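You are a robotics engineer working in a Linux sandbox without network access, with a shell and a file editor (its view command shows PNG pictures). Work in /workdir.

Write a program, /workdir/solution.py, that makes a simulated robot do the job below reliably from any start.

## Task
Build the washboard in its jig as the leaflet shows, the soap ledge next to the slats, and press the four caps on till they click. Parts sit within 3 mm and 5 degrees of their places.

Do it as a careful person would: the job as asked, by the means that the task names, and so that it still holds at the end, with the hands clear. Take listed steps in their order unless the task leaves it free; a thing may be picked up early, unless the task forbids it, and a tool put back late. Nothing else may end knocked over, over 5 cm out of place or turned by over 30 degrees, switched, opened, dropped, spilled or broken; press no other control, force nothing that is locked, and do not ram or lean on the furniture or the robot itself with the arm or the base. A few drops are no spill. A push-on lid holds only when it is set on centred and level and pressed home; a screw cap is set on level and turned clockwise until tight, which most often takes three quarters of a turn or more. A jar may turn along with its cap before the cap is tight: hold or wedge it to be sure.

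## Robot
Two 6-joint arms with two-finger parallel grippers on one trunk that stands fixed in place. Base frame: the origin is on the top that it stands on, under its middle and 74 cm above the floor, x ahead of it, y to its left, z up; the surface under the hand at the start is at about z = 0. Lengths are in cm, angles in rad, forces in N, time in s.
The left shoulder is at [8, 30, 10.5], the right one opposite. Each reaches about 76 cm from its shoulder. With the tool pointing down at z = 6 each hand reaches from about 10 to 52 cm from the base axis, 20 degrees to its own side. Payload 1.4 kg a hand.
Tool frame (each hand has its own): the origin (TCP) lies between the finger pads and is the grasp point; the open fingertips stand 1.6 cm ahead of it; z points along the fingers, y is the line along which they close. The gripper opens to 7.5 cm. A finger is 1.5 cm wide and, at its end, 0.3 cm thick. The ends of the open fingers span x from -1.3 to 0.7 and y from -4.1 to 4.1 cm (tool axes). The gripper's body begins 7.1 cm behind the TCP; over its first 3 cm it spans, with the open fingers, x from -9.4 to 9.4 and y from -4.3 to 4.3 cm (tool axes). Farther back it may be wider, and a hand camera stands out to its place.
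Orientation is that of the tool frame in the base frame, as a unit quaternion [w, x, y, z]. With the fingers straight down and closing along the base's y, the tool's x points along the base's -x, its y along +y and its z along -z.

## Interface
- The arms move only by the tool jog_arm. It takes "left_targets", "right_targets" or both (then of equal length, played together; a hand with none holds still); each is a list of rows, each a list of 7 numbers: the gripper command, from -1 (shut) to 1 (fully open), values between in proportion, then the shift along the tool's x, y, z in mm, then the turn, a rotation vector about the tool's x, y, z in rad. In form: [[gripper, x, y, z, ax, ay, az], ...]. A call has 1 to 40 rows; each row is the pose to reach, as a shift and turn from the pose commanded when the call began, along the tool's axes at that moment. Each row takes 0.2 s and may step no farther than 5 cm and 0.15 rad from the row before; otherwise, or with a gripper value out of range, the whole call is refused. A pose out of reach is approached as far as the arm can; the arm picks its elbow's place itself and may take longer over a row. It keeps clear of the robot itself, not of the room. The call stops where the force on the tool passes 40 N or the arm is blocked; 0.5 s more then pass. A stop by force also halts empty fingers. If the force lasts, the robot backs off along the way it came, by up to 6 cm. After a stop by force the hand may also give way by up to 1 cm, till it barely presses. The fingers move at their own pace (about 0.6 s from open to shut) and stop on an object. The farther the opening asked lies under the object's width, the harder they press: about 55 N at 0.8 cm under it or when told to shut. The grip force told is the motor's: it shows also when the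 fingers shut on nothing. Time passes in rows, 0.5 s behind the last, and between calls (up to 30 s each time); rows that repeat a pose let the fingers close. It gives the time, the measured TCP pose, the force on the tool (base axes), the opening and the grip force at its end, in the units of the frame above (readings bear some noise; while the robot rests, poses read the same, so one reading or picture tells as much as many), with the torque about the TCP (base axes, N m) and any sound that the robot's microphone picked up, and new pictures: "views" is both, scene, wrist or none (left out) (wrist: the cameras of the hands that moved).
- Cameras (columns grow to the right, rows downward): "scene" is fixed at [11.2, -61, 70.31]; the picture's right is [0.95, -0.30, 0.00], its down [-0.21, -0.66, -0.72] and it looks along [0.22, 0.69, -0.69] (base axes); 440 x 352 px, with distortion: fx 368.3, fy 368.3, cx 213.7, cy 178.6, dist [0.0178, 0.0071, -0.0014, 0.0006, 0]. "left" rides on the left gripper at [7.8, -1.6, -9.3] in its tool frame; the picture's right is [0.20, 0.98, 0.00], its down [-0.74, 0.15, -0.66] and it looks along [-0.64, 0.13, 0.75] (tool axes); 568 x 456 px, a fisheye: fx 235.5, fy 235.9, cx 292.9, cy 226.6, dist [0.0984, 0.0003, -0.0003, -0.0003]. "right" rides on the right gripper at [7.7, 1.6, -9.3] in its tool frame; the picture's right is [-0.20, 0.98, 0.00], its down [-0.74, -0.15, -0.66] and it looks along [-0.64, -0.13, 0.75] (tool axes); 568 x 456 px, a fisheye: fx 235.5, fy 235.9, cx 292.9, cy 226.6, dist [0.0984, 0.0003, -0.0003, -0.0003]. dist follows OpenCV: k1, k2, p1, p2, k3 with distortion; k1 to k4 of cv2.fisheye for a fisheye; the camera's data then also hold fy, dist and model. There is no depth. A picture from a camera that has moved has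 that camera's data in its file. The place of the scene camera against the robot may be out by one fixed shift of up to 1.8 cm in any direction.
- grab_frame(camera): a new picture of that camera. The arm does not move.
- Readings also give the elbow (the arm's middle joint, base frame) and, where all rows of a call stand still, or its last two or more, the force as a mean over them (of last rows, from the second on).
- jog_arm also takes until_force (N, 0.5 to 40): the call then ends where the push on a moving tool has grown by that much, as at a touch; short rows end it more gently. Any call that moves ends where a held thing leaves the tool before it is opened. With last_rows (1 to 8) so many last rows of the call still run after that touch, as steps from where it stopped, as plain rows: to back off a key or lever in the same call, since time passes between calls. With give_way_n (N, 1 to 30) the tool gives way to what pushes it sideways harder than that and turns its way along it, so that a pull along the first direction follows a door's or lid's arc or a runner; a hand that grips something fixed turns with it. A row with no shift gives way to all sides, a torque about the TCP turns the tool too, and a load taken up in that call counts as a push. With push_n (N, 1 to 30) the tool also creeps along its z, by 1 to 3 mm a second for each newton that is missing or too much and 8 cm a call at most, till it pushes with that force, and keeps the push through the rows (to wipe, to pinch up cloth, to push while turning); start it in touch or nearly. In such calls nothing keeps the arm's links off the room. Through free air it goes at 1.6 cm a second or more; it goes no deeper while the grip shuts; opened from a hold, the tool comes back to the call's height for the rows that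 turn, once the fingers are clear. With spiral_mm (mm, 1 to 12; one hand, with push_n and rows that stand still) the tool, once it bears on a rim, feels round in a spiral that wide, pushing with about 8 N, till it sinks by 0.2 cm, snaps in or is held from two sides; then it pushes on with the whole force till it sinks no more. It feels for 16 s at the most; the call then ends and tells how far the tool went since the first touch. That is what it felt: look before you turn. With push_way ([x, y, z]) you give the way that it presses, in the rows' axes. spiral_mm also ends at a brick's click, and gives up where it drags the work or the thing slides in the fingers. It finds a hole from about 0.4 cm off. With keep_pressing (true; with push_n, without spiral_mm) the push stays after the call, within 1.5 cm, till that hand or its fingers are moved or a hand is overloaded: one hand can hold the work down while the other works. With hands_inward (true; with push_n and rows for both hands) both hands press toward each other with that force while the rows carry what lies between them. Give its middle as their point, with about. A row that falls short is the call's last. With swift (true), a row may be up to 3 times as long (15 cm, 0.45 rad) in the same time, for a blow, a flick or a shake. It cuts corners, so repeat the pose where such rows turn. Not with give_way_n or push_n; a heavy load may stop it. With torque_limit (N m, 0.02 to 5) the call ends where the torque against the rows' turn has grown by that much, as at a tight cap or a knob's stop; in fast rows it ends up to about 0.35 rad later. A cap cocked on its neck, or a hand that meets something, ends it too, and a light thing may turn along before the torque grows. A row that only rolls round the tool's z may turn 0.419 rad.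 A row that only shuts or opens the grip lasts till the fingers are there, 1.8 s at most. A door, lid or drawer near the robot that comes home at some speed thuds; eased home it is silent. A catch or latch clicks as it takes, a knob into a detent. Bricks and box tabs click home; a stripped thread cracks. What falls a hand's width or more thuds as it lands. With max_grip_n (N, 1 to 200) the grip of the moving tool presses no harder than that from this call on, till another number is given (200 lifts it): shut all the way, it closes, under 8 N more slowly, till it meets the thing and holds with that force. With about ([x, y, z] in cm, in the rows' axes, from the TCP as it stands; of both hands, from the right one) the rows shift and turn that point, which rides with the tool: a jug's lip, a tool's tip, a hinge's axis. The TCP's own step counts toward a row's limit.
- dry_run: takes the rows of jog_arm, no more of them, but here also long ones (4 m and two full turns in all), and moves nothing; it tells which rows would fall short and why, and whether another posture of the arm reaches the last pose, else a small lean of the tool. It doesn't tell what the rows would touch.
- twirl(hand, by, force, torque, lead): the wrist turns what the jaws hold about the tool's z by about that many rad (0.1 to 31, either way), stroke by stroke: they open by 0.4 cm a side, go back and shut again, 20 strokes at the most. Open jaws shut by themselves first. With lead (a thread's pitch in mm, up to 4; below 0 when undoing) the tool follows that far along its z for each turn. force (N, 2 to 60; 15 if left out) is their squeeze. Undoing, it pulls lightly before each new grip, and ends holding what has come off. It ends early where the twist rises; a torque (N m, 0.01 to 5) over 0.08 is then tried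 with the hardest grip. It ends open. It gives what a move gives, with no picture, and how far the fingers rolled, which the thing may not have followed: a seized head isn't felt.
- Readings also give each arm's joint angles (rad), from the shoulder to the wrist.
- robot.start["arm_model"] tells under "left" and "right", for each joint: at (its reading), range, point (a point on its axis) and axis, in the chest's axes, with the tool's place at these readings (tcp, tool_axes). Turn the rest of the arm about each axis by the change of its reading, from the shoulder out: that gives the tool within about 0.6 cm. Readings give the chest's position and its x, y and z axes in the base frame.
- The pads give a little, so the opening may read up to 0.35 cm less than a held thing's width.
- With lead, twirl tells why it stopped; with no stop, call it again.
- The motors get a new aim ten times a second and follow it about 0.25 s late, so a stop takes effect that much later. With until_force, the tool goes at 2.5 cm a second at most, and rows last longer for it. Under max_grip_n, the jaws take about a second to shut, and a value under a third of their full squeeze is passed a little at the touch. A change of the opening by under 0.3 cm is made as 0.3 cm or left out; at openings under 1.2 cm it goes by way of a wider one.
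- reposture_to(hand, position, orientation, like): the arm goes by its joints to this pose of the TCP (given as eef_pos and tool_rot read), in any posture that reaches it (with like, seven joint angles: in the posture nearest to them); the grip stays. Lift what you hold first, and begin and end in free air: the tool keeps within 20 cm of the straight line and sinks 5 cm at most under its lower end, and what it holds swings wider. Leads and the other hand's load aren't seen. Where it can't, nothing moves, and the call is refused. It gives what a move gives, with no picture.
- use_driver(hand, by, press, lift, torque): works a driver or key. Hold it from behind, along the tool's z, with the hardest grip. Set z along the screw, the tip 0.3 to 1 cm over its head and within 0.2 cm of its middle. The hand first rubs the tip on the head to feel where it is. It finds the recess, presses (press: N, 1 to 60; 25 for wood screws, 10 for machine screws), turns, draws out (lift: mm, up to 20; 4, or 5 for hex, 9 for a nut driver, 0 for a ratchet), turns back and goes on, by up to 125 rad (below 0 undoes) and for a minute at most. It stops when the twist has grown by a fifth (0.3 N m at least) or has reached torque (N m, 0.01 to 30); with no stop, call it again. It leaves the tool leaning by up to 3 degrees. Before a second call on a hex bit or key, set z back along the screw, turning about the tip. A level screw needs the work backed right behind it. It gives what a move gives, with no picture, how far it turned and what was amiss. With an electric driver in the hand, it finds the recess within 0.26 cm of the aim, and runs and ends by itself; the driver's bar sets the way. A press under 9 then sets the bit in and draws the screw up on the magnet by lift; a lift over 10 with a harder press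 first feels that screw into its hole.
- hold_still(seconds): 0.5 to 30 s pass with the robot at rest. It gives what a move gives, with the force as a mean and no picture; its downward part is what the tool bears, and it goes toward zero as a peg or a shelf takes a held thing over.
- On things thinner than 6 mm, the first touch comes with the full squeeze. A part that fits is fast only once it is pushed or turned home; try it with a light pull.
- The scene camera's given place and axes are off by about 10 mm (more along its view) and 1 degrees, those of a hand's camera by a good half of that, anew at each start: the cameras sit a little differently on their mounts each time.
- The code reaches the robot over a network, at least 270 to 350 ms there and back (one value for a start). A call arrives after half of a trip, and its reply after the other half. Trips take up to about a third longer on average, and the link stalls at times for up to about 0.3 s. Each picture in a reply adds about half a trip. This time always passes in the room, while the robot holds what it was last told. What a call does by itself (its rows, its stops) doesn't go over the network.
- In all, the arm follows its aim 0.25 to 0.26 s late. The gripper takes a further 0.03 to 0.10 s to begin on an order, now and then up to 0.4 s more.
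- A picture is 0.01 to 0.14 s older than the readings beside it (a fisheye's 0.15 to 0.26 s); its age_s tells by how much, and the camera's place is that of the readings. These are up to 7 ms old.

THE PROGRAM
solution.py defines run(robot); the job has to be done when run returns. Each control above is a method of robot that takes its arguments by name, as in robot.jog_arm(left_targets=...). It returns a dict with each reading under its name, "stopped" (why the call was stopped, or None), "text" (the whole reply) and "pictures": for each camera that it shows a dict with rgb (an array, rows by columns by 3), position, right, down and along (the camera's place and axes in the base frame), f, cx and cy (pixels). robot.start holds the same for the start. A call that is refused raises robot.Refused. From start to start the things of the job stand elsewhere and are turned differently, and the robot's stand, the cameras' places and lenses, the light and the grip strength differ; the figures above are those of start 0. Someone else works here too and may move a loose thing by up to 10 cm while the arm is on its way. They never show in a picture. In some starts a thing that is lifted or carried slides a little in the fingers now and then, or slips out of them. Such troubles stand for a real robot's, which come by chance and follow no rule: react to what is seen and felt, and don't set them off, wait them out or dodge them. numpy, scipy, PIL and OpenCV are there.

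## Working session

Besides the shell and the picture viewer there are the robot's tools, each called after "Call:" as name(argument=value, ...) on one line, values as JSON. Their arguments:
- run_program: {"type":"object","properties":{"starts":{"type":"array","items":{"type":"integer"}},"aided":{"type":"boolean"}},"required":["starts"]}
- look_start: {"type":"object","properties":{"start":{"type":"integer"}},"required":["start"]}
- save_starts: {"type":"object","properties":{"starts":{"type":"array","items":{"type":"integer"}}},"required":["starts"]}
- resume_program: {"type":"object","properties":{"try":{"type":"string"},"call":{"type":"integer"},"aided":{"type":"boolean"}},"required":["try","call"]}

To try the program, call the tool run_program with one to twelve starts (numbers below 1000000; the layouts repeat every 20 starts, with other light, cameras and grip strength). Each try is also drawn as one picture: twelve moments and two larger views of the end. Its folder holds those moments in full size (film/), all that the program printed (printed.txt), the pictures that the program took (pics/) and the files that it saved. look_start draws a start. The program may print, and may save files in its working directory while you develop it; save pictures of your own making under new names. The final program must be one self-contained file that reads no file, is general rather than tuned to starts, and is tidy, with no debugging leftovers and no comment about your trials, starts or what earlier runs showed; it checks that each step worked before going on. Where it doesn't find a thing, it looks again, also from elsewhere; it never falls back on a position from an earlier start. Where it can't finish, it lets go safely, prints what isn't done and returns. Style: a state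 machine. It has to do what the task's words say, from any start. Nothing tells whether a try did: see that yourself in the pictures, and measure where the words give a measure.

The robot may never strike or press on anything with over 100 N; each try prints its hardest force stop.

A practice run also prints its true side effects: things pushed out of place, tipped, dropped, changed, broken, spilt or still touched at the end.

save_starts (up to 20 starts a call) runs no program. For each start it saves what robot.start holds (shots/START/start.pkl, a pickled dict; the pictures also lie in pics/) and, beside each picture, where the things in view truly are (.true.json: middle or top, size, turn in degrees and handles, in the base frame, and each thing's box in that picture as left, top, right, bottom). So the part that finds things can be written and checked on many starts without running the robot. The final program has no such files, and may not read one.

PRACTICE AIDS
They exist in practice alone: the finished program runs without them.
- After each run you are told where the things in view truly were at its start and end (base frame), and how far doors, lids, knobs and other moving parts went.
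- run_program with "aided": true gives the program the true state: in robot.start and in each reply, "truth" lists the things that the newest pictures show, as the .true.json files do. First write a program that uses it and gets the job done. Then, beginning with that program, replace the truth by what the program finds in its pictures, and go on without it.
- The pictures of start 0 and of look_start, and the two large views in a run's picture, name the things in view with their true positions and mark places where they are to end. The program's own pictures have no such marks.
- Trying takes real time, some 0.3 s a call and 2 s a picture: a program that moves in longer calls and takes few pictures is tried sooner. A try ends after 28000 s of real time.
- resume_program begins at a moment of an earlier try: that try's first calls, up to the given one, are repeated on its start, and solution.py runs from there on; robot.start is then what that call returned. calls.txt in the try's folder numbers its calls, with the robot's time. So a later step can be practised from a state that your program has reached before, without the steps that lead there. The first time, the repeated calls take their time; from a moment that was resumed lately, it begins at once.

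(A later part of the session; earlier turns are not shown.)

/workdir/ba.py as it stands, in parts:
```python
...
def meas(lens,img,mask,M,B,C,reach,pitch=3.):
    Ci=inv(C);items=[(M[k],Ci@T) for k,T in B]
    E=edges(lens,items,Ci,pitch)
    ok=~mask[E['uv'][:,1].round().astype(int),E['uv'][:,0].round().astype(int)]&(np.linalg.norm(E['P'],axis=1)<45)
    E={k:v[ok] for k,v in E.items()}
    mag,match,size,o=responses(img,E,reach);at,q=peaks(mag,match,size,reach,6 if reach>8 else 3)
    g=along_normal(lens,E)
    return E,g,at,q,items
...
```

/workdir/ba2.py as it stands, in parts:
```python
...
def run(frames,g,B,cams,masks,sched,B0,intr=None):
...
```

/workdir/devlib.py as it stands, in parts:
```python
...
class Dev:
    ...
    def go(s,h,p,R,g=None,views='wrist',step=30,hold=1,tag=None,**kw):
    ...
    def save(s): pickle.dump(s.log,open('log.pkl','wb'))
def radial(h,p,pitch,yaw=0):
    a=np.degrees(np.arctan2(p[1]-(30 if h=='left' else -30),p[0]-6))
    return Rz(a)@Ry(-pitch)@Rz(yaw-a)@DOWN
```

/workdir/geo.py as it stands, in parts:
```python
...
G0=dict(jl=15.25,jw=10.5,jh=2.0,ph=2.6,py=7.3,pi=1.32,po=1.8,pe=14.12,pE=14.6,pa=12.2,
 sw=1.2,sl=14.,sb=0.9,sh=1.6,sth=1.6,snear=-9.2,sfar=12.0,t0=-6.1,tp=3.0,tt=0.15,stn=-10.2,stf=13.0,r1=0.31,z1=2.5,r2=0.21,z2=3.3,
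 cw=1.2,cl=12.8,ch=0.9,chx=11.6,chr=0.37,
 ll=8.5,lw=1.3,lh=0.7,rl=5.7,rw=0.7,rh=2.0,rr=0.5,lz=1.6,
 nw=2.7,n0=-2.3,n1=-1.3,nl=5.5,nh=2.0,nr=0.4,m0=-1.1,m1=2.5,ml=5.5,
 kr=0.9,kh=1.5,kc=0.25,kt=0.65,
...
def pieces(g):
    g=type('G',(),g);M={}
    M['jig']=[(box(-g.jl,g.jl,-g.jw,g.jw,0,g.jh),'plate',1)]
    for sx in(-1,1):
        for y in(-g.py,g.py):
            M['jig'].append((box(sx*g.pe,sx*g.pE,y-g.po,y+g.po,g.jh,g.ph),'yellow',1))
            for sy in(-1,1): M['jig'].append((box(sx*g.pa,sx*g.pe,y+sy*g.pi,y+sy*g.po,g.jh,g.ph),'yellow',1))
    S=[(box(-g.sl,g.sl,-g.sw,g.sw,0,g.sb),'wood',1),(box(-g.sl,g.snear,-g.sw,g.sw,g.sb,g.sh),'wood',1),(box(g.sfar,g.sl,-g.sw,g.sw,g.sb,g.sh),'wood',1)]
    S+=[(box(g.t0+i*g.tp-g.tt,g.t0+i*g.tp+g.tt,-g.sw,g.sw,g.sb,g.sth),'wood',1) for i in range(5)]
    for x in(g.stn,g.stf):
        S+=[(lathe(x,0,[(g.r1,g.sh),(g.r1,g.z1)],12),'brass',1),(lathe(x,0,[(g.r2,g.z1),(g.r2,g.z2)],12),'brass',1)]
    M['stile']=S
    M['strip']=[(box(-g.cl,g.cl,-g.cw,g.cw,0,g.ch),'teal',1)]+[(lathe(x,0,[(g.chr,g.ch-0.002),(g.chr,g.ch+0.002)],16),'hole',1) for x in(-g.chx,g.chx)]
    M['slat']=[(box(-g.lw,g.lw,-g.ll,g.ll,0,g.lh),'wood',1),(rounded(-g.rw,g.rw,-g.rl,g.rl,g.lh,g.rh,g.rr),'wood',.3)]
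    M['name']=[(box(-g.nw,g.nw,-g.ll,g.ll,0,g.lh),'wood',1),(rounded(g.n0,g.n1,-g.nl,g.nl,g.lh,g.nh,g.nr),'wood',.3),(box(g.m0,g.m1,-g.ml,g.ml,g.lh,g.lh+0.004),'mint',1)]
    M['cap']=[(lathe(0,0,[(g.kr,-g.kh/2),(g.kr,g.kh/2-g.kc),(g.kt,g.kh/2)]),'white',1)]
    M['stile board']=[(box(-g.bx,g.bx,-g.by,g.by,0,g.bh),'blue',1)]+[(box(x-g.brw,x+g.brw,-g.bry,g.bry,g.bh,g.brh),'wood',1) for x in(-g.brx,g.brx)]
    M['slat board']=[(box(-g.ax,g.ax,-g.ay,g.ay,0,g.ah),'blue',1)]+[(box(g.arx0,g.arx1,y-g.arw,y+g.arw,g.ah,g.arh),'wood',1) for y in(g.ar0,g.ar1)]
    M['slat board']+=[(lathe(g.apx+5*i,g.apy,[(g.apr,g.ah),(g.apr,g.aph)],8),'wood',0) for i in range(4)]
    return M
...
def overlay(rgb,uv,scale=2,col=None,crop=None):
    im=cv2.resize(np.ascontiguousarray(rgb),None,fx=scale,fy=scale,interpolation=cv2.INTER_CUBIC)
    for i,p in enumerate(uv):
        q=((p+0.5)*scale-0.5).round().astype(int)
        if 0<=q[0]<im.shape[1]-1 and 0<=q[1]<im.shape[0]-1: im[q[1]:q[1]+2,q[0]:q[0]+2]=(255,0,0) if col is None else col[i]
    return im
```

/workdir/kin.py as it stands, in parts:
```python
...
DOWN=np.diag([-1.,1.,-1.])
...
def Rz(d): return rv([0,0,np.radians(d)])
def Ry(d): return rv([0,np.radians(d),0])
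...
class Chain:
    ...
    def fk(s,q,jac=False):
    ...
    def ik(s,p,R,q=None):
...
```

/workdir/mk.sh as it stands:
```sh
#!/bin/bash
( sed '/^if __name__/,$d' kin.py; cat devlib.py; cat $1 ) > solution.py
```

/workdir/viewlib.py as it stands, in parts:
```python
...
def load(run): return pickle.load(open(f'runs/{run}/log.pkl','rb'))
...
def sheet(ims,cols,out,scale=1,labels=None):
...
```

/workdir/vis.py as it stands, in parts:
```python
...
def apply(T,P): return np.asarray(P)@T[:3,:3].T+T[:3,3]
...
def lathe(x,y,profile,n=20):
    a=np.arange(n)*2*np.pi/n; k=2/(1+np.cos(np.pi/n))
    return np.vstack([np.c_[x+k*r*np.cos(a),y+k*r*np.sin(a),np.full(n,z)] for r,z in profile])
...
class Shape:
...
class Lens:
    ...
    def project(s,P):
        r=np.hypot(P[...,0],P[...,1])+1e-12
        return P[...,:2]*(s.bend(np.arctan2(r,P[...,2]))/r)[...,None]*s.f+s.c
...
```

View /workdir/v/a.png

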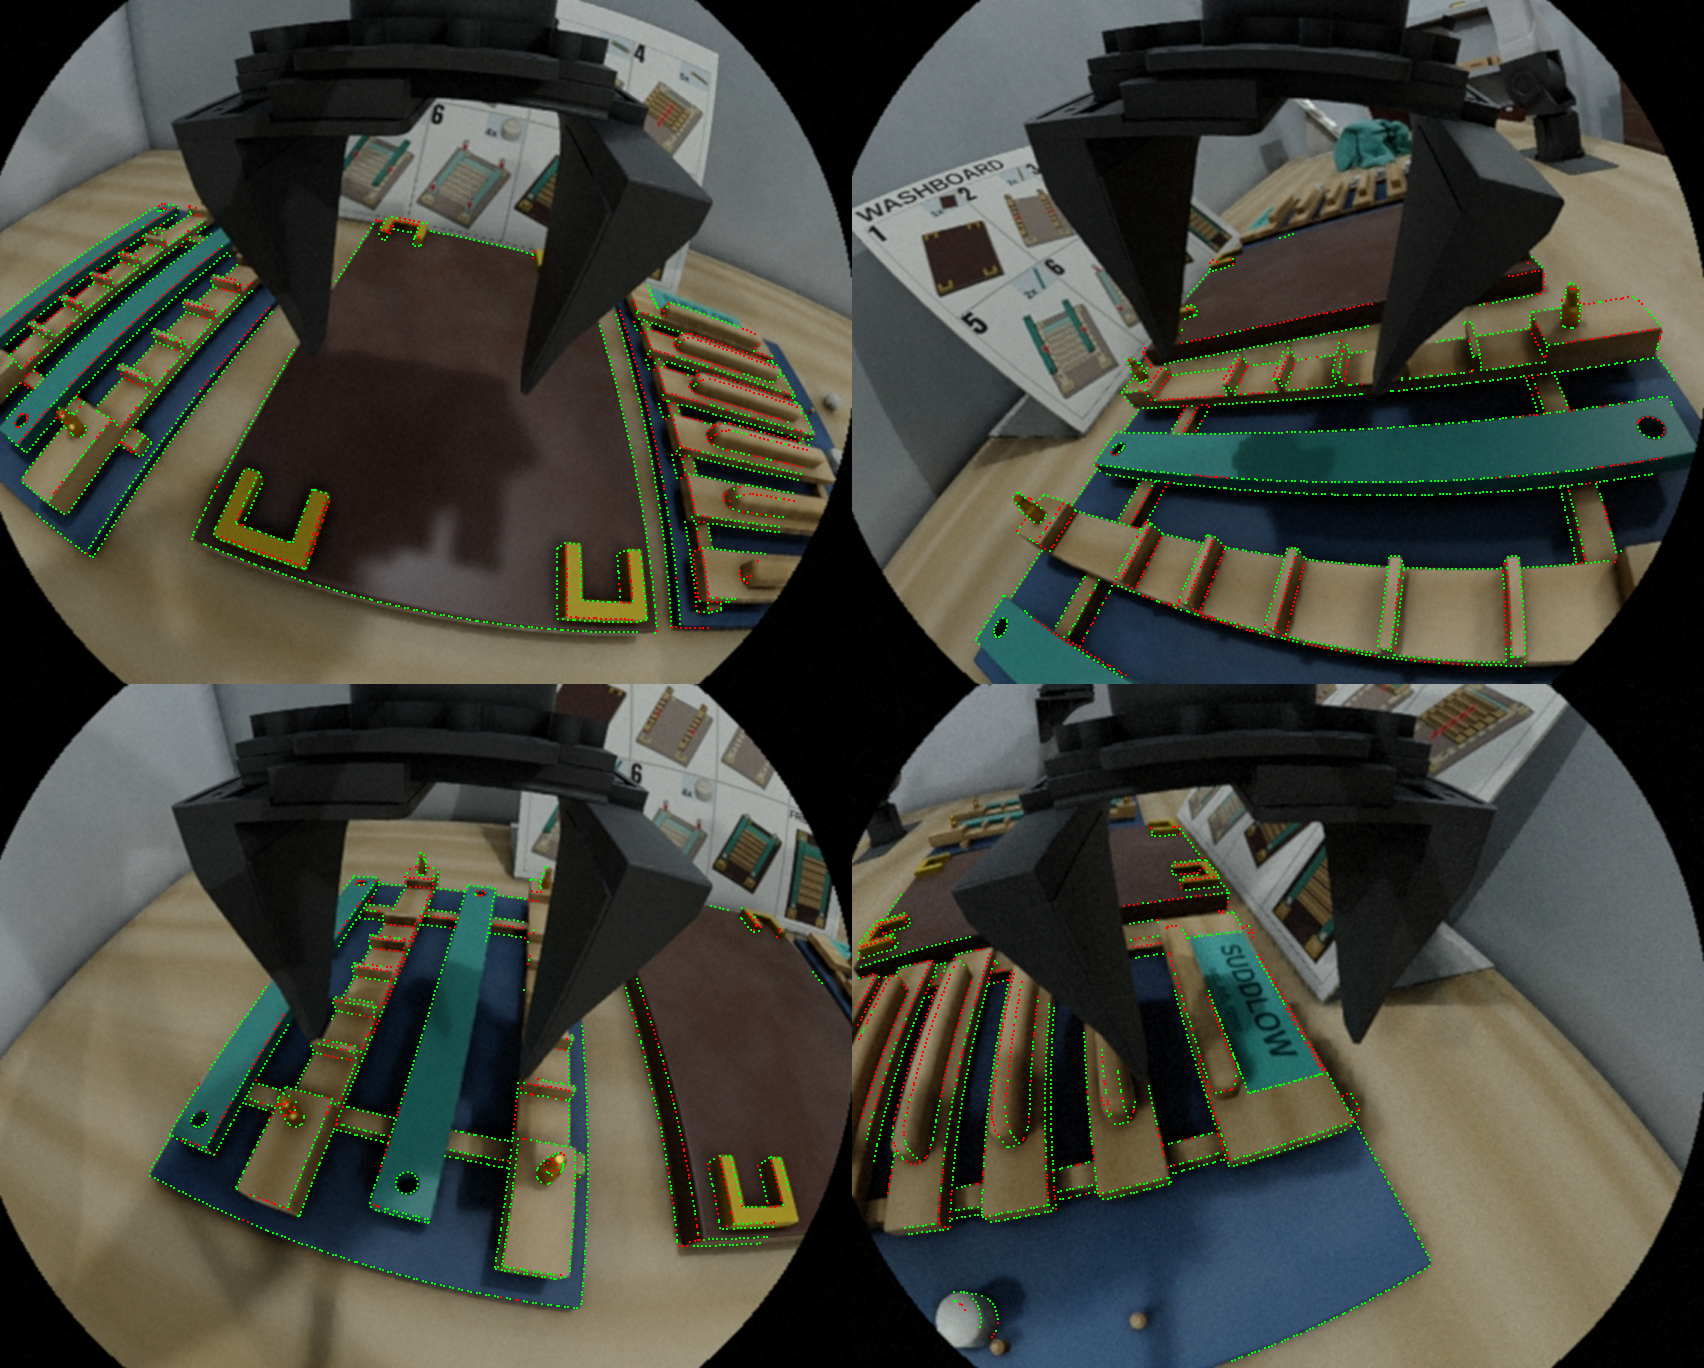

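```bash
cd /workdir; cat > z1.py <<'E'
from ba2 import *
L=load('005_start1');frames={i:(L[i]['hand'],pic(L[i])) for i in range(1,len(L))}
g,B,cams,masks,B0=pickle.load(open(sys.argv[1],'rb'))
M={k:Shape(v) for k,v in pieces(g).items()}
def crop(i,kind,P,nth=0,half=45,sc=4.5,ov=True):
    h,p=frames[i];lens=Lens(p);T=[b[1] for b in B if b[0]==kind][nth]
    u=lens.project(apply(inv(cams[i])@T,P)).round().astype(int)
    E,gr,at,q,items=meas(lens,p['rgb'].astype(np.float32),masks[h],M,B,cams[i],3,2.)
    rgb=(255*(p['rgb']/200).clip(0,1)**0.8).astype(np.uint8)
    im=np.pad(rgb,((half,half),(half,half),(0,0)))[u[1]:u[1]+2*half,u[0]:u[0]+2*half]
    return overlay(im,E['uv']-u+half if ov else [],sc)[::-1,::-1]
C=[(8,'jig',[-13,7.3,2]),(19,'jig',[13,7.3,2]),(47,'jig',[-13,-7.3,2]),(22,'stile',[-10.4,0,2]),(21,'stile',[-10.4,0,2],1),(20,'stile',[12.8,0,2]),(35,'slat',[0,-6,1],3),(36,'name',[-2,-6,1])]
sheet([crop(*c) for c in C[:4]]+[crop(*c,ov=False) for c in C[:4]]+[crop(*c) for c in C[4:]]+[crop(*c,ov=False) for c in C[4:]],4,'v/a.png')
E
python3 z1.py ba1.pkl
```

```text
(no output)
```

View /workdir/v/a.png

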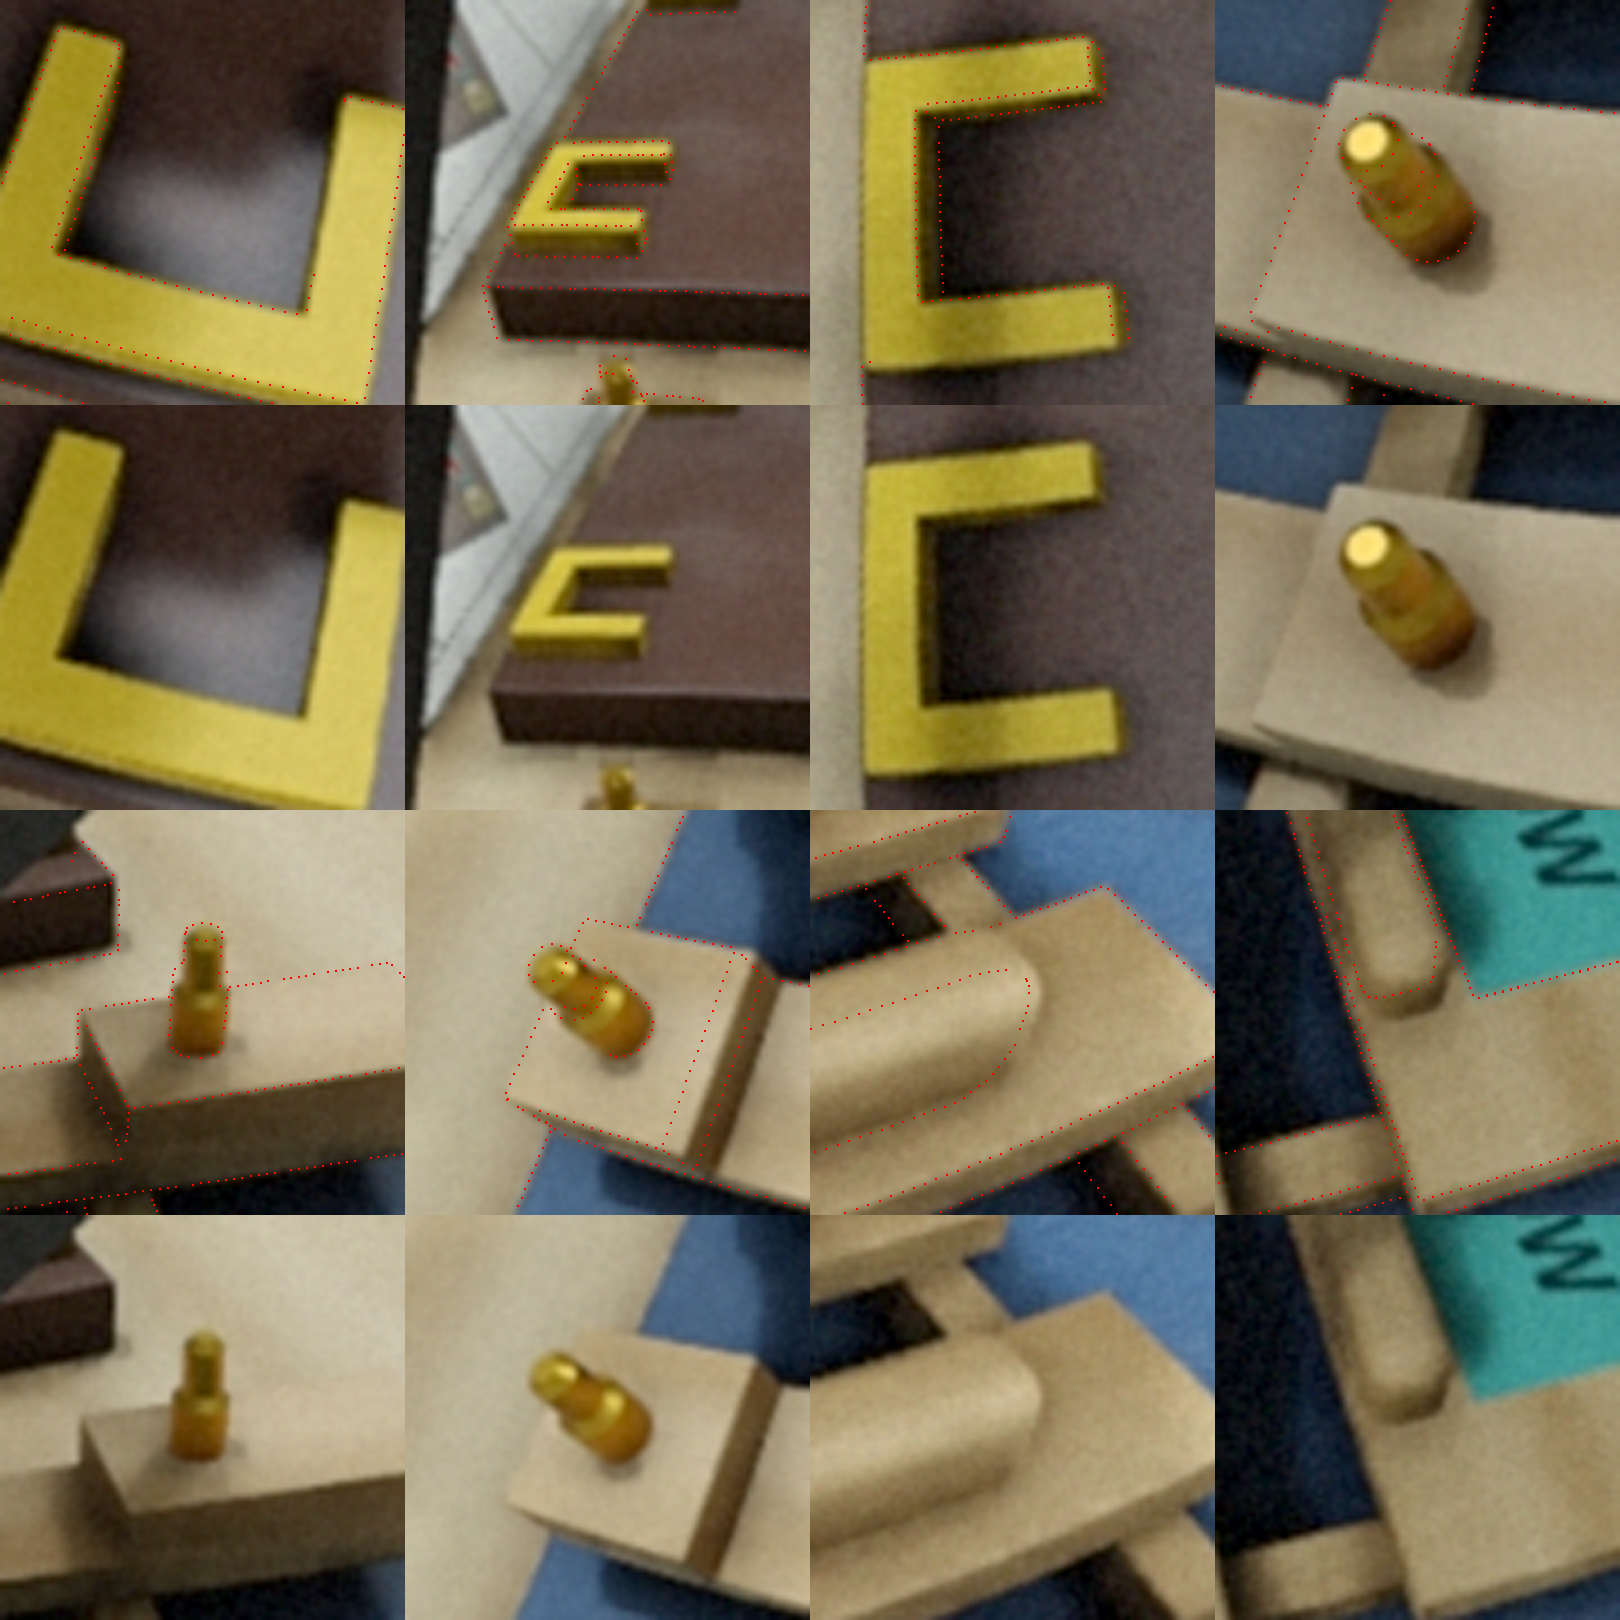

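```bash
cd /workdir; python3 - <<'E'
import re
s=open('geo.py').read()
s=s.replace("(lathe(x,0,[(g.r1,g.sh),(g.r1,g.z1)],12),'brass',1),(lathe(x,0,[(g.r2,g.z1),(g.r2,g.z2)],12),'brass',1)","(lathe(x,0,[(g.r1,g.sh),(g.r1,g.z1-0.12),(g.r2,g.z1)],12),'brass',1),(lathe(x,0,[(g.r2,g.z1),(g.r2,g.z2-0.12),(g.r2-0.1,g.z2)],12),'brass',1)")
open('geo.py','w').write(s)
E
cat > ba3.py <<'E'
from ba2 import *
L=load('005_start1');frames={i:(L[i]['hand'],pic(L[i])) for i in range(1,len(L))}
g,B,cams,masks,B0=pickle.load(open('ba1.pkl','rb'))
g.update(jh=1.8,ph=2.6,sfar=11.55,z1=2.45,z2=3.3,rw=0.65,rr=0.5,rh=2.1,nl=5.9,nr=0.4,n0=-2.4,n1=-1.2,nh=2.1,pe=14.1,pE=14.9,pi=1.3,po=2.0,kc=0.2,kt=0.7)
run(frames,g,B,cams,masks,[(6,2),(6,1.5),(4,1.2),(4,1),(3,.8),(3,.8),(3,.8),(3,.8),(3,.6),(3,.6),(3,.6)],B0)
pickle.dump((g,B,cams,masks,B0),open('ba2.pkl','wb'))
print()
import copy
run(frames,dict(g),copy.deepcopy(B),dict(cams),masks,[(3,.6)],B0,intr=True)
E
python3 ba3.py; python3 z1.py ba2.pkl
```

```text
6 2 rms 0.832 w 0.682 intr [0. 0. 0. 0.]
6 1.5 rms 0.643 w 0.652 intr [0. 0. 0. 0.]
4 1.2 rms 0.527 w 0.63 intr [0. 0. 0. 0.]
4 1 rms 0.464 w 0.613 intr [0. 0. 0. 0.]
3 0.8 rms 0.414 w 0.595 intr [0. 0. 0. 0.]
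3 0.8 rms 0.4 w 0.597 intr [0. 0. 0. 0.]
3 0.8 rms 0.394 w 0.597 intr [0. 0. 0. 0.]
3 0.8 rms 0.392 w 0.597 intr [0. 0. 0. 0.]
3 0.6 rms 0.351 w 0.575 intr [0. 0. 0. 0.]
3 0.6 rms 0.343 w 0.574 intr [0. 0. 0. 0.]
3 0.6 rms 0.341 w 0.574 intr [0. 0. 0. 0.]
jl=15.243(9) jw=10.463(6) jh=1.696(9) ph=2.551(10) py=7.293(6) pi=1.263(5) po=1.984(4) pe=14.072(11) pE=14.799(9) pa=11.640(9) sw=1.199(1) sl=14.004(9) sb=0.626(6) sh=1.485(7) sth=1.475(8) snear=-9.060(11) sfar=11.521(13) t0=-6.204(9) tp=3.007(2) tt=0.157(2) stn=-10.407(11) stf=12.829(14) r1=0.385(4) z1=2.419(15) r2=0.262(5) z2=3.245(14) cw=1.195(2) cl=12.810(9) ch=0.850(6) chx=11.620(10) chr=0.447(5) ll=8.493(6) lw=1.292(1) lh=0.714(5) rl=5.939(26) rw=0.589(6) rh=2.090(33) rr=0.465(51) lz=1.600(0) nw=2.706(7) n0=-2.535(20) n1=-1.452(37) nl=5.925(57) nh=2.051(51) nr=0.357(114) m0=-1.058(13) m1=2.552(21) ml=5.885(10) kr=0.908(5) kh=1.508(21) kc=0.398(31) kt=0.574(9) bh=0.624(11) bx=14.993(10) by=10.488(8) brx=9.028(6) brw=0.478(3) bry=9.977(13) brh=1.466(12) ah=0.659(13) ax=14.988(11) ay=11.998(8) ar0=-4.302(7) ar1=10.310(9) arw=0.469(3) arx0=-14.283(19) arx1=15.075(42) apy=-9.800(300) apx=-11.000(300) apr=0.180(300) aph=1.100(300) arh=1.505(13)
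stile 16867 sup 0.59 rms 0.32; strip 8643 sup 0.64 rms 0.23; slat 16718 sup 0.62 rms 0.32; name 3286 sup 0.65 rms 0.37; cap 1140 sup 0.62 rms 0.36; stile board 5660 sup 0.69 rms 0.35; jig 11334 sup 0.55 rms 0.42; slat board 6236 sup 0.63 rms 0.39; 
3 0.6 rms 0.34 w 0.574 intr [-0.82 -0.09 -0.08 -0.16]
jl=15.250(9) jw=10.469(6) jh=1.716(9) ph=2.559(10) py=7.294(6) pi=1.267(5) po=1.981(4) pe=14.075(11) pE=14.800(9) pa=11.645(9) sw=1.195(1) sl=13.998(10) sb=0.610(6) sh=1.472(8) sth=1.461(9) snear=-9.060(11) sfar=11.514(13) t0=-6.204(9) tp=3.006(2) tt=0.156(2) stn=-10.406(11) stf=12.817(14) r1=0.392(4) z1=2.418(16) r2=0.267(5) z2=3.244(14) cw=1.194(2) cl=12.801(9) ch=0.846(6) chx=11.613(10) chr=0.459(6) ll=8.493(6) lw=1.288(1) lh=0.700(5) rl=5.936(25) rw=0.587(6) rh=2.069(32) rr=0.449(50) lz=1.600(0) nw=2.704(7) n0=-2.533(20) n1=-1.455(36) nl=5.929(56) nh=2.044(50) nr=0.363(113) m0=-1.061(13) m1=2.554(21) ml=5.885(10) kr=0.900(6) kh=1.500(21) kc=0.403(31) kt=0.572(9) bh=0.639(12) bx=14.994(10) by=10.488(9) brx=9.023(6) brw=0.472(3) bry=9.965(13) brh=1.462(12) ah=0.678(13) ax=15.000(12) ay=12.009(8) ar0=-4.303(7) ar1=10.312(9) arw=0.465(3) arx0=-14.279(19) arx1=15.083(41) apy=-9.800(300) apx=-11.000(300) apr=0.180(300) aph=1.100(300) arh=1.508(13)
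stile 16840 sup 0.59 rms 0.32; strip 8642 sup 0.64 rms 0.23; slat 16781 sup 0.62 rms 0.32; name 3276 sup 0.64 rms 0.36; cap 1132 sup 0.61 rms 0.37; stile board 5650 sup 0.69 rms 0.35; jig 11354 sup 0.55 rms 0.42; slat board 6229 sup 0.63 rms 0.39; 
```

```bash
cd /workdir
cat > e2.py <<'E'
def run(robot):
    D=Dev(robot)
    def g(h,p,pitch,yaw=0,**k): return D.go(h,p,radial(h,p,pitch,yaw),**k)
    for h,y in(('left',36),('right',-36)):
        for gg in (1,.5,0,-.5,-.8,-1,1):
            D.go(h,[42,y,26],Ry(-65)@DOWN,g=gg,hold=4,tag='open')
    # cross views
    for yaw in (0,45,90,-45,-90):
        D.go('left',[32,8,14],Rz(yaw)@DOWN if yaw<60 else Rz(70)@DOWN,views='none')
        D.go('right',[30,-10,13],Rz(90)@Ry(-42)@DOWN,tag='cross')
    g('right',[32,-40,12],0,views='none')
    p0=np.array([38,-2,9.]);R0=radial('left',p0,20)
    D.go('left',p0,R0)
    for ax in range(3):
        for d in [.05,.1,.15,.2,.3,.4,.5,.4,.3,.25,.2,.15,.1,.05,0,-.1,-.2,-.1,0]:
            D.go('left',p0+d*np.eye(3)[ax],R0,views='none',hold=0,tag='stair%d'%ax)
    c=D.C['left'];q0=c.ik(p0,R0)[0]
    for j in range(6):
        for d in (.06,0,-.06,0):
            D.go('left',*c.fk(q0+d*np.eye(6)[j]),views='wrist' if d==0 else 'none',tag='back%d'%j)
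    g('left',[34,36,12],0,views='none')
    p0=np.array([33,-9,9.]);R0=radial('right',p0,0,80)
    D.go('right',p0,R0)
    c=D.C['right'];q0=c.ik(p0,R0)[0]
    for j in range(6):
        for d in (.06,0,-.06,0):
            D.go('right',*c.fk(q0+d*np.eye(6)[j]),views='wrist' if d==0 else 'none',tag='back%d'%j)
    D.save()
    print('\n'*60)
E
./mk.sh e2.py
```

```text
(no output)
```

Call:
run_program(starts=[1])

```text
start 1: the program ran to its end; ended at 199 s after 133 calls; force stops 0; side effects: none; picture: runs/006_start1/film.png
truly, at the start (base frame, cm): notched stile middle [36.2, 20.9, 3.3], turned -93.0 degrees; cover strip middle [36.5, 26.0, 2.1], turned -93.0 degrees; notched stile middle [35.6, 10.5, 3.3], turned -93.0 degrees; cover strip middle [35.9, 15.7, 2.1], turned -93.0 degrees; ribbed slat middle [25.5, -28.9, 2.4], turned -93.0 degrees; ribbed slat middle [29.9, -29.1, 2.4], turned -93.0 degrees; ribbed slat middle [34.3, -29.4, 2.4], turned -93.0 degrees; ribbed slat middle [38.7, -29.6, 2.4], turned -93.0 degrees; ribbed slat middle [43.1, -29.8, 2.4], turned -93.0 degrees; name board middle [49.4, -30.2, 2.4], turned -93.0 degrees; stud cap middle [26.5, -41.8, 1.6], turned 87.0 degrees; stud cap middle [31.5, -42.0, 1.6], turned 87.0 degrees; stud cap middle [35.5, -41.2, 1.6], turned -38.0 degrees; stud cap middle [44.3, -49.6, 0.9], turned 143.0 degrees; stile board middle [36.1, 18.3, 0.8], turned -93.0 degrees; teal t-shirt middle [32.2, -69.9, 3.5], its own corners (two of the hem, then the upper outer ends) [[34.7, -75.9, 0.1], [29.9, -70.8, 0.1], [33.3, -59.3, 0.1], [36.1, -67.5, 0.1]], the middle of its top edge [34.3, -68.3, 7.7], 17% lying open
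truly, at the end (base frame, cm): notched stile middle [36.2, 20.9, 3.3], turned -93.0 degrees; cover strip middle [36.5, 26.0, 2.1], turned -93.0 degrees; notched stile middle [35.6, 10.5, 3.3], turned -93.0 degrees; cover strip middle [35.9, 15.7, 2.1], turned -93.0 degrees; ribbed slat middle [25.5, -28.9, 2.4], turned -93.0 degrees; ribbed slat middle [29.9, -29.1, 2.4], turned -93.0 degrees; ribbed slat middle [34.3, -29.4, 2.4], turned -93.0 degrees; ribbed slat middle [38.7, -29.6, 2.4], turned -93.0 degrees; ribbed slat middle [43.1, -29.8, 2.4], turned -93.0 degrees; name board middle [49.4, -30.2, 2.4], turned -93.0 degrees; stud cap middle [26.5, -41.8, 1.6], turned 87.0 degrees; stud cap middle [31.5, -42.0, 1.6], turned 87.0 degrees; stud cap middle [35.5, -41.2, 1.6], turned -38.0 degrees; stud cap middle [44.3, -49.6, 0.9], turned 143.0 degrees; washboard jig middle [38.5, -7.0, 1.3], turned -90.0 degrees; stile board middle [36.1, 18.3, 0.8], turned -93.0 degrees
5, -3.1, -3.2] w 7.49  
109 right [33. -9.  9.] err [ 0.05 -0.08  0.05] [ 0.4 -0.3 -0.6] F [-3.5, -4.7, -3.1] w 7.45  
110 right [31.69 -7.42  9.  ] err [ 0.06 -0.03  0.06] [ 0.2 -0.3 -0.1] F [3.6, 3.8, 1.1] w 7.45  
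111 right [33. -9.  9.] err [-0.15  0.1   0.05] [-0.  -0.2  0.3] F [0.1, 1.4, 1.9] w 7.45  
112 right [ 34.21 -10.66   9.  ] err [-0.15  0.05  0.02] [-0.1 -0.1  0.2] F [-3.5, -3.4, -1.8] w 7.45  
113 right [33. -9.  9.] err [ 0.07 -0.16  0.07] [-0.  -0.2 -0.3] F [0.8, -0.1, 0.4] w 7.45  
114 right [32.89 -9.1   7.08] err [ 0.02 -0.23  0.09] [ 0.1 -0.1 -0.1] F [-1.9, -1.9, -0.2] w 7.45  
115 right [33. -9.  9.] err [ 0.03 -0.17 -0.23] [-0.5  0.4 -0.1] F [0.2, 0.4, -0.5] w 7.45  
116 right [33.02 -8.98 10.93] err [ 0.1  -0.12 -0.07] [-0.2  0.2 -0.1] F [-1.5, -1.2, -1.1] w 7.45  
117 right [33. -9.  9.] err [ 0.09 -0.14  0.14] [ 0.1 -0.1  0. ] F [-0.2, 0.0, 0.2] w 7.45  
118 right [ 31.83 -10.07   7.75] err [ 0.09 -0.06  0.03] [ 0.1 -0.1  0.1] F [-0.9, 0.0, 0.5] w 7.45  
119 right [33. -9.  9.] err [-0.09 -0.29 -0.23] [-0.3  0.4 -0.1] F [0.1, 0.0, -0.2] w 7.45  
120 right [34.11 -7.98 10.35] err [-0.04 -0.23 -0.14] [-0.2  0.2 -0.1] F [-4.3, -2.9, -1.5] w 7.45  
121 right [33. -9.  9.] err [-0.06 -0.23 -0.25] [-0.1  0.2 -0.1] F [-5.3, -4.2, -3.4] w 7.45  
122 right [31.94 -9.97  9.25] err [-0.01 -0.06 -0.09] [ 0.   0.  -0.1] F [3.5, 2.8, -0.5] w 7.45  
123 right [33. -9.  9.] err [-0.11 -0.13  0.01] [-0.4  0.3  0. ] F [-4.9, -4.7, -2.0] w 7.45  
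124 right [34.07 -8.02  8.83] err [-0.03 -0.14 -0.01] [-0.2 -0.  -0.1] F [-2.0, -1.3, -0.7] w 7.45  
125 right [33. -9.  9.] err [ 0.05  0.14 -0.05] [ 0.3 -0.4  0.1] F [-1.8, -4.3, -2.4] w 7.45  
126 right [33.67 -9.73  9.19] err [-0.03  0.08 -0.06] [ 0.1  0.  -0.1] F [0.1, 0.1, -0.4] w 7.45  
127 right [33. -9.  9.] err [-0.03 -0.02  0.02] [-0.  -0.2  0.1] F [0.1, -0.1, 0.0] w 7.45  
128 right [32.32 -8.26  8.87] err [-0.02 -0.04  0.07] [-0.2 -0.2  0.1] F [-1.1, -0.3, -0.5] w 7.45  
129 right [33. -9.  9.] err [-0.07  0.06  0.03] [0.1 0.1 0. ] F [-0.1, -0.8, -0.7] w 7.45  
130 right [32.74 -8.95  9.  ] err [-0.02  0.01  0.03] [0.1 0.1 0.4] F [0.0, 0.2, -0.1] w 7.45  
131 right [33. -9.  9.] err [-0.02  0.02  0.06] [ 0.1  0.1 -0.1] F [0.6, -0.2, -0.5] w 7.45  
132 right [33.26 -9.04  9.  ] err [-0.05  0.1   0.07] [ 0.2 -0.  -0.1] F [-0.4, -0.5, 0.2] w 7.45  
133 right [33. -9.  9.] err [0.04 0.02 0.06] [ 0.2 -0.   0.2] F [5.4, 5.6, 2.1] w 7.45
```

```bash
cd /workdir; ls runs; R=$(ls -d runs/* | tail -1); sed -n 26,85p $R/printed.txt | cut -c1-110
```

```text
002_start1
003_start1
005_start1
006_start1
26 left [38. -2.  9.] err [0.06 0.1  0.12] [-0.1  0.2 -0.4] F [5.7, -5.7, 1.2] w 7.49  
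27 left [38.05 -2.    9.  ] err [-0.01  0.04  0.06] [ 0.   0.1 -0.5] F [-2.9, 2.9, -1.8] w 7.49  
28 left [38.1 -2.   9. ] err [-0.05  0.01  0.07] [-0.1  0.1 -0.5] F [1.3, 0.4, 0.2] w 7.49  
29 left [38.15 -2.    9.  ] err [-0.06  0.06  0.06] [-0.1  0.2 -0.4] F [-3.0, 1.7, -2.0] w 7.49  
30 left [38.2 -2.   9. ] err [-0.11  0.05  0.07] [-0.1  0.2 -0.4] F [-2.0, 1.8, -0.2] w 7.49  
31 left [38.3 -2.   9. ] err [-0.21  0.05  0.07] [-0.1  0.2 -0.4] F [-1.8, 0.7, -0.9] w 7.49  
32 left [38.4 -2.   9. ] err [-0.19  0.02  0.07] [-0.1  0.1 -0.3] F [-1.9, 1.2, -1.6] w 7.49  
33 left [38.5 -2.   9. ] err [-0.16 -0.01  0.19] [-0.1 -0.1 -0.4] F [-6.5, 5.5, -3.5] w 7.49  
34 left [38.4 -2.   9. ] err [-0.08 -0.03  0.14] [-0.1 -0.1 -0.4] F [-0.9, 1.8, -0.6] w 7.49  
35 left [38.3 -2.   9. ] err [ 0.01 -0.04  0.15] [-0.1 -0.1 -0.4] F [0.7, -1.2, 0.1] w 7.49  
36 left [38.25 -2.    9.  ] err [ 0.06 -0.04  0.15] [-0.1 -0.1 -0.4] F [0.2, -1.2, 1.6] w 7.49  
37 left [38.2 -2.   9. ] err [ 0.11 -0.04  0.14] [-0.1 -0.1 -0.4] F [0.4, -0.2, 1.0] w 7.49  
38 left [38.15 -2.    9.  ] err [ 0.01 -0.05  0.02] [ 0.   0.2 -0.4] F [3.3, -1.6, 0.8] w 7.49  
39 left [38.1 -2.   9. ] err [ 0.   -0.11 -0.01] [-0.1  0.1 -0.5] F [8.0, -5.8, 2.8] w 7.49  
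40 left [38.05 -2.    9.  ] err [ 0.02  0.04 -0.14] [ 0.1  0.4 -0.4] F [-0.8, 0.5, -1.7] w 7.49  
41 left [38. -2.  9.] err [ 0.   -0.01 -0.23] [ 0.1  0.4 -0.4] F [3.1, -1.6, 0.9] w 7.49  
42 left [37.9 -2.   9. ] err [-0.06  0.02 -0.3 ] [ 0.3  0.5 -0.4] F [-4.1, 5.3, -2.2] w 7.49  
43 left [37.8 -2.   9. ] err [ 0.01 -0.03 -0.29] [ 0.1  0.5 -0.4] F [6.4, -4.9, 2.2] w 7.49  
44 left [37.9 -2.   9. ] err [-0.07  0.01 -0.31] [ 0.2  0.5 -0.3] F [2.7, -2.4, 0.3] w 7.49  
45 left [38. -2.  9.] err [-0.14  0.04 -0.33] [ 0.2  0.5 -0.3] F [-1.5, 1.4, -1.8] w 7.49  
46 left [38.   -1.95  9.  ] err [-0.14 -0.02 -0.31] [ 0.2  0.5 -0.3] F [-0.9, 0.3, -0.1] w 7.49  
47 left [38.  -1.9  9. ] err [-0.13 -0.04 -0.29] [ 0.2  0.5 -0.3] F [-0.5, -0.5, -0.7] w 7.49  
48 left [38.   -1.85  9.  ] err [-0.05  0.02 -0.29] [ 0.2  0.5 -0.2] F [-1.4, 1.1, 0.5] w 7.49  
49 left [38.  -1.8  9. ] err [-0.09 -0.07 -0.26] [ 0.2  0.5 -0.3] F [1.6, -0.7, -0.1] w 7.49  
50 left [38.  -1.7  9. ] err [-0.07 -0.13 -0.18] [ 0.1  0.5 -0.2] F [3.7, -2.8, 1.1] w 7.49  
51 left [38.  -1.6  9. ] err [-0.1  -0.15 -0.25] [ 0.2  0.5 -0.2] F [2.2, -2.2, 1.0] w 7.49  
52 left [38.  -1.5  9. ] err [-0.12 -0.04 -0.3 ] [ 0.2  0.6 -0. ] F [-5.2, 3.6, -1.4] w 7.49  
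53 left [38.  -1.6  9. ] err [-0.09  0.   -0.17] [ 0.1  0.4 -0. ] F [-2.6, 1.6, -2.1] w 7.49  
54 left [38.  -1.7  9. ] err [-0.1   0.05 -0.16] [-0.   0.3 -0. ] F [0.7, 0.2, -0.2] w 7.49  
55 left [38.   -1.75  9.  ] err [-0.12  0.08 -0.16] [-0.   0.3 -0.2] F [0.6, -0.2, -0.2] w 7.49  
56 left [38.  -1.8  9. ] err [-0.14  0.07 -0.15] [-0.   0.3 -0.2] F [-0.1, 1.2, -0.3] w 7.49  
57 left [38.   -1.85  9.  ] err [-0.14  0.12 -0.14] [ 0.   0.3 -0.3] F [-0.9, 1.5, -0.8] w 7.49  
58 left [38.  -1.9  9. ] err [-0.05  0.07  0.07] [-0.1  0.1 -0.3] F [-2.3, 1.7, -1.2] w 7.49  
59 left [38.   -1.95  9.  ] err [-0.05  0.12  0.07] [-0.1  0.1 -0.3] F [-1.7, 1.5, -1.1] w 7.49  
60 left [38. -2.  9.] err [-0.05  0.17  0.08] [-0.1  0.1 -0.3] F [-1.1, 1.6, 0.3] w 7.49  
61 left [38.  -2.1  9. ] err [-0.1   0.19  0.08] [-0.1  0.  -0.4] F [-7.1, 7.2, -4.6] w 7.49  
62 left [38.  -2.2  9. ] err [-0.04  0.11  0.07] [-0.2  0.  -0.4] F [-2.0, 2.4, -0.4] w 7.49  
63 left [38.  -2.1  9. ] err [0.   0.06 0.09] [-0.2 -0.  -0.3] F [1.0, -0.2, 0.7] w 7.49  
64 left [38. -2.  9.] err [-0.02  0.    0.06] [-0.1  0.1 -0.3] F [2.1, -0.6, 0.9] w 7.49  
65 left [38.   -2.    9.05] err [-0.02  0.    0.  ] [-0.1  0.1 -0.3] F [1.1, -1.4, 0.5] w 7.49  
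66 left [38.  -2.   9.1] err [-0.04 -0.01 -0.05] [-0.1  0.1 -0.3] F [-1.2, 1.3, -1.2] w 7.49  
67 left [38.   -2.    9.15] err [-0.04  0.04 -0.1 ] [-0.1  0.2 -0.2] F [-0.4, 0.4, -0.9] w 7.49  
68 left [38.  -2.   9.2] err [-0.04  0.04 -0.15] [-0.1  0.2 -0.2] F [-0.4, 1.4, -0.3] w 7.49  
69 left [38.  -2.   9.3] err [-0.04  0.04 -0.09] [-0.1  0.2 -0.2] F [-2.0, 1.8, -0.5] w 7.49  
70 left [38.  -2.   9.4] err [-0.05  0.02 -0.05] [-0.1  0.2 -0.2] F [-1.1, 2.5, -0.9] w 7.49  
71 left [38.  -2.   9.5] err [-0.04  0.02 -0.14] [-0.1  0.2 -0.2] F [-1.1, 1.8, -0.1] w 7.49  
72 left [38.  -2.   9.4] err [-0.04  0.02 -0.04] [-0.1  0.2 -0.2] F [-0.9, 1.6, -0.5] w 7.49  
73 left [38.  -2.   9.3] err [-0.03  0.02  0.05] [-0.1  0.2 -0.2] F [-1.9, 1.6, 0.0] w 7.49  
74 left [38.   -2.    9.25] err [-0.04  0.02  0.11] [-0.1  0.2 -0.2] F [-0.1, -0.1, 0.2] w 7.49  
75 left [38.  -2.   9.2] err [-0.02  0.04  0.  ] [-0.1  0.2 -0.2] F [2.1, -1.3, 1.0] w 7.49  
76 left [38.   -2.    9.15] err [0.01 0.05 0.03] [-0.   0.2 -0.1] F [-3.2, 3.1, -0.5] w 7.49  
77 left [38.  -2.   9.1] err [-0.04  0.    0.1 ] [-0.1  0.1 -0.3] F [1.7, -1.0, 0.5] w 7.49  
78 left [38.   -2.    9.05] err [-0.05  0.    0.14] [-0.1  0.2 -0.2] F [1.0, 0.4, 0.9] w 7.49  
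79 left [38. -2.  9.] err [0.04 0.02 0.18] [-0.1  0.1 -0.1] F [0.6, -1.0, 0.0] w 7.49  
80 left [38.  -2.   8.9] err [ 0.02 -0.02  0.19] [-0.1  0.1 -0.3] F [0.8, -0.1, 0.7] w 7.49  
81 left [38.  -2.   8.8] err [-0.08  0.01  0.13] [-0.1  0.2 -0.2] F [5.4, -3.8, 2.6] w 7.49  
82 left [38.  -2.   8.9] err [-0.08  0.01  0.01] [-0.1  0.2 -0.2] F [0.5, -0.5, 0.2] w 7.49  
83 left [38. -2.  9.] err [-0.13 -0.01 -0.09] [ 0.   0.3 -0.3] F [-7.5, 6.5, -3.5] w 7.49  
84 left [36.02 -3.86  9.  ] err [-0.01  0.19 -0.34] [0.1 0.4 0. ] F [-6.0, 5.6, -3.4] w 7.49  
85 left [38. -2.  9.] err [-0.22  0.02 -0.14] [ 0.1  0.2 -0.1] F [-0.6, 0.7, -0.3] w 7.49  
```

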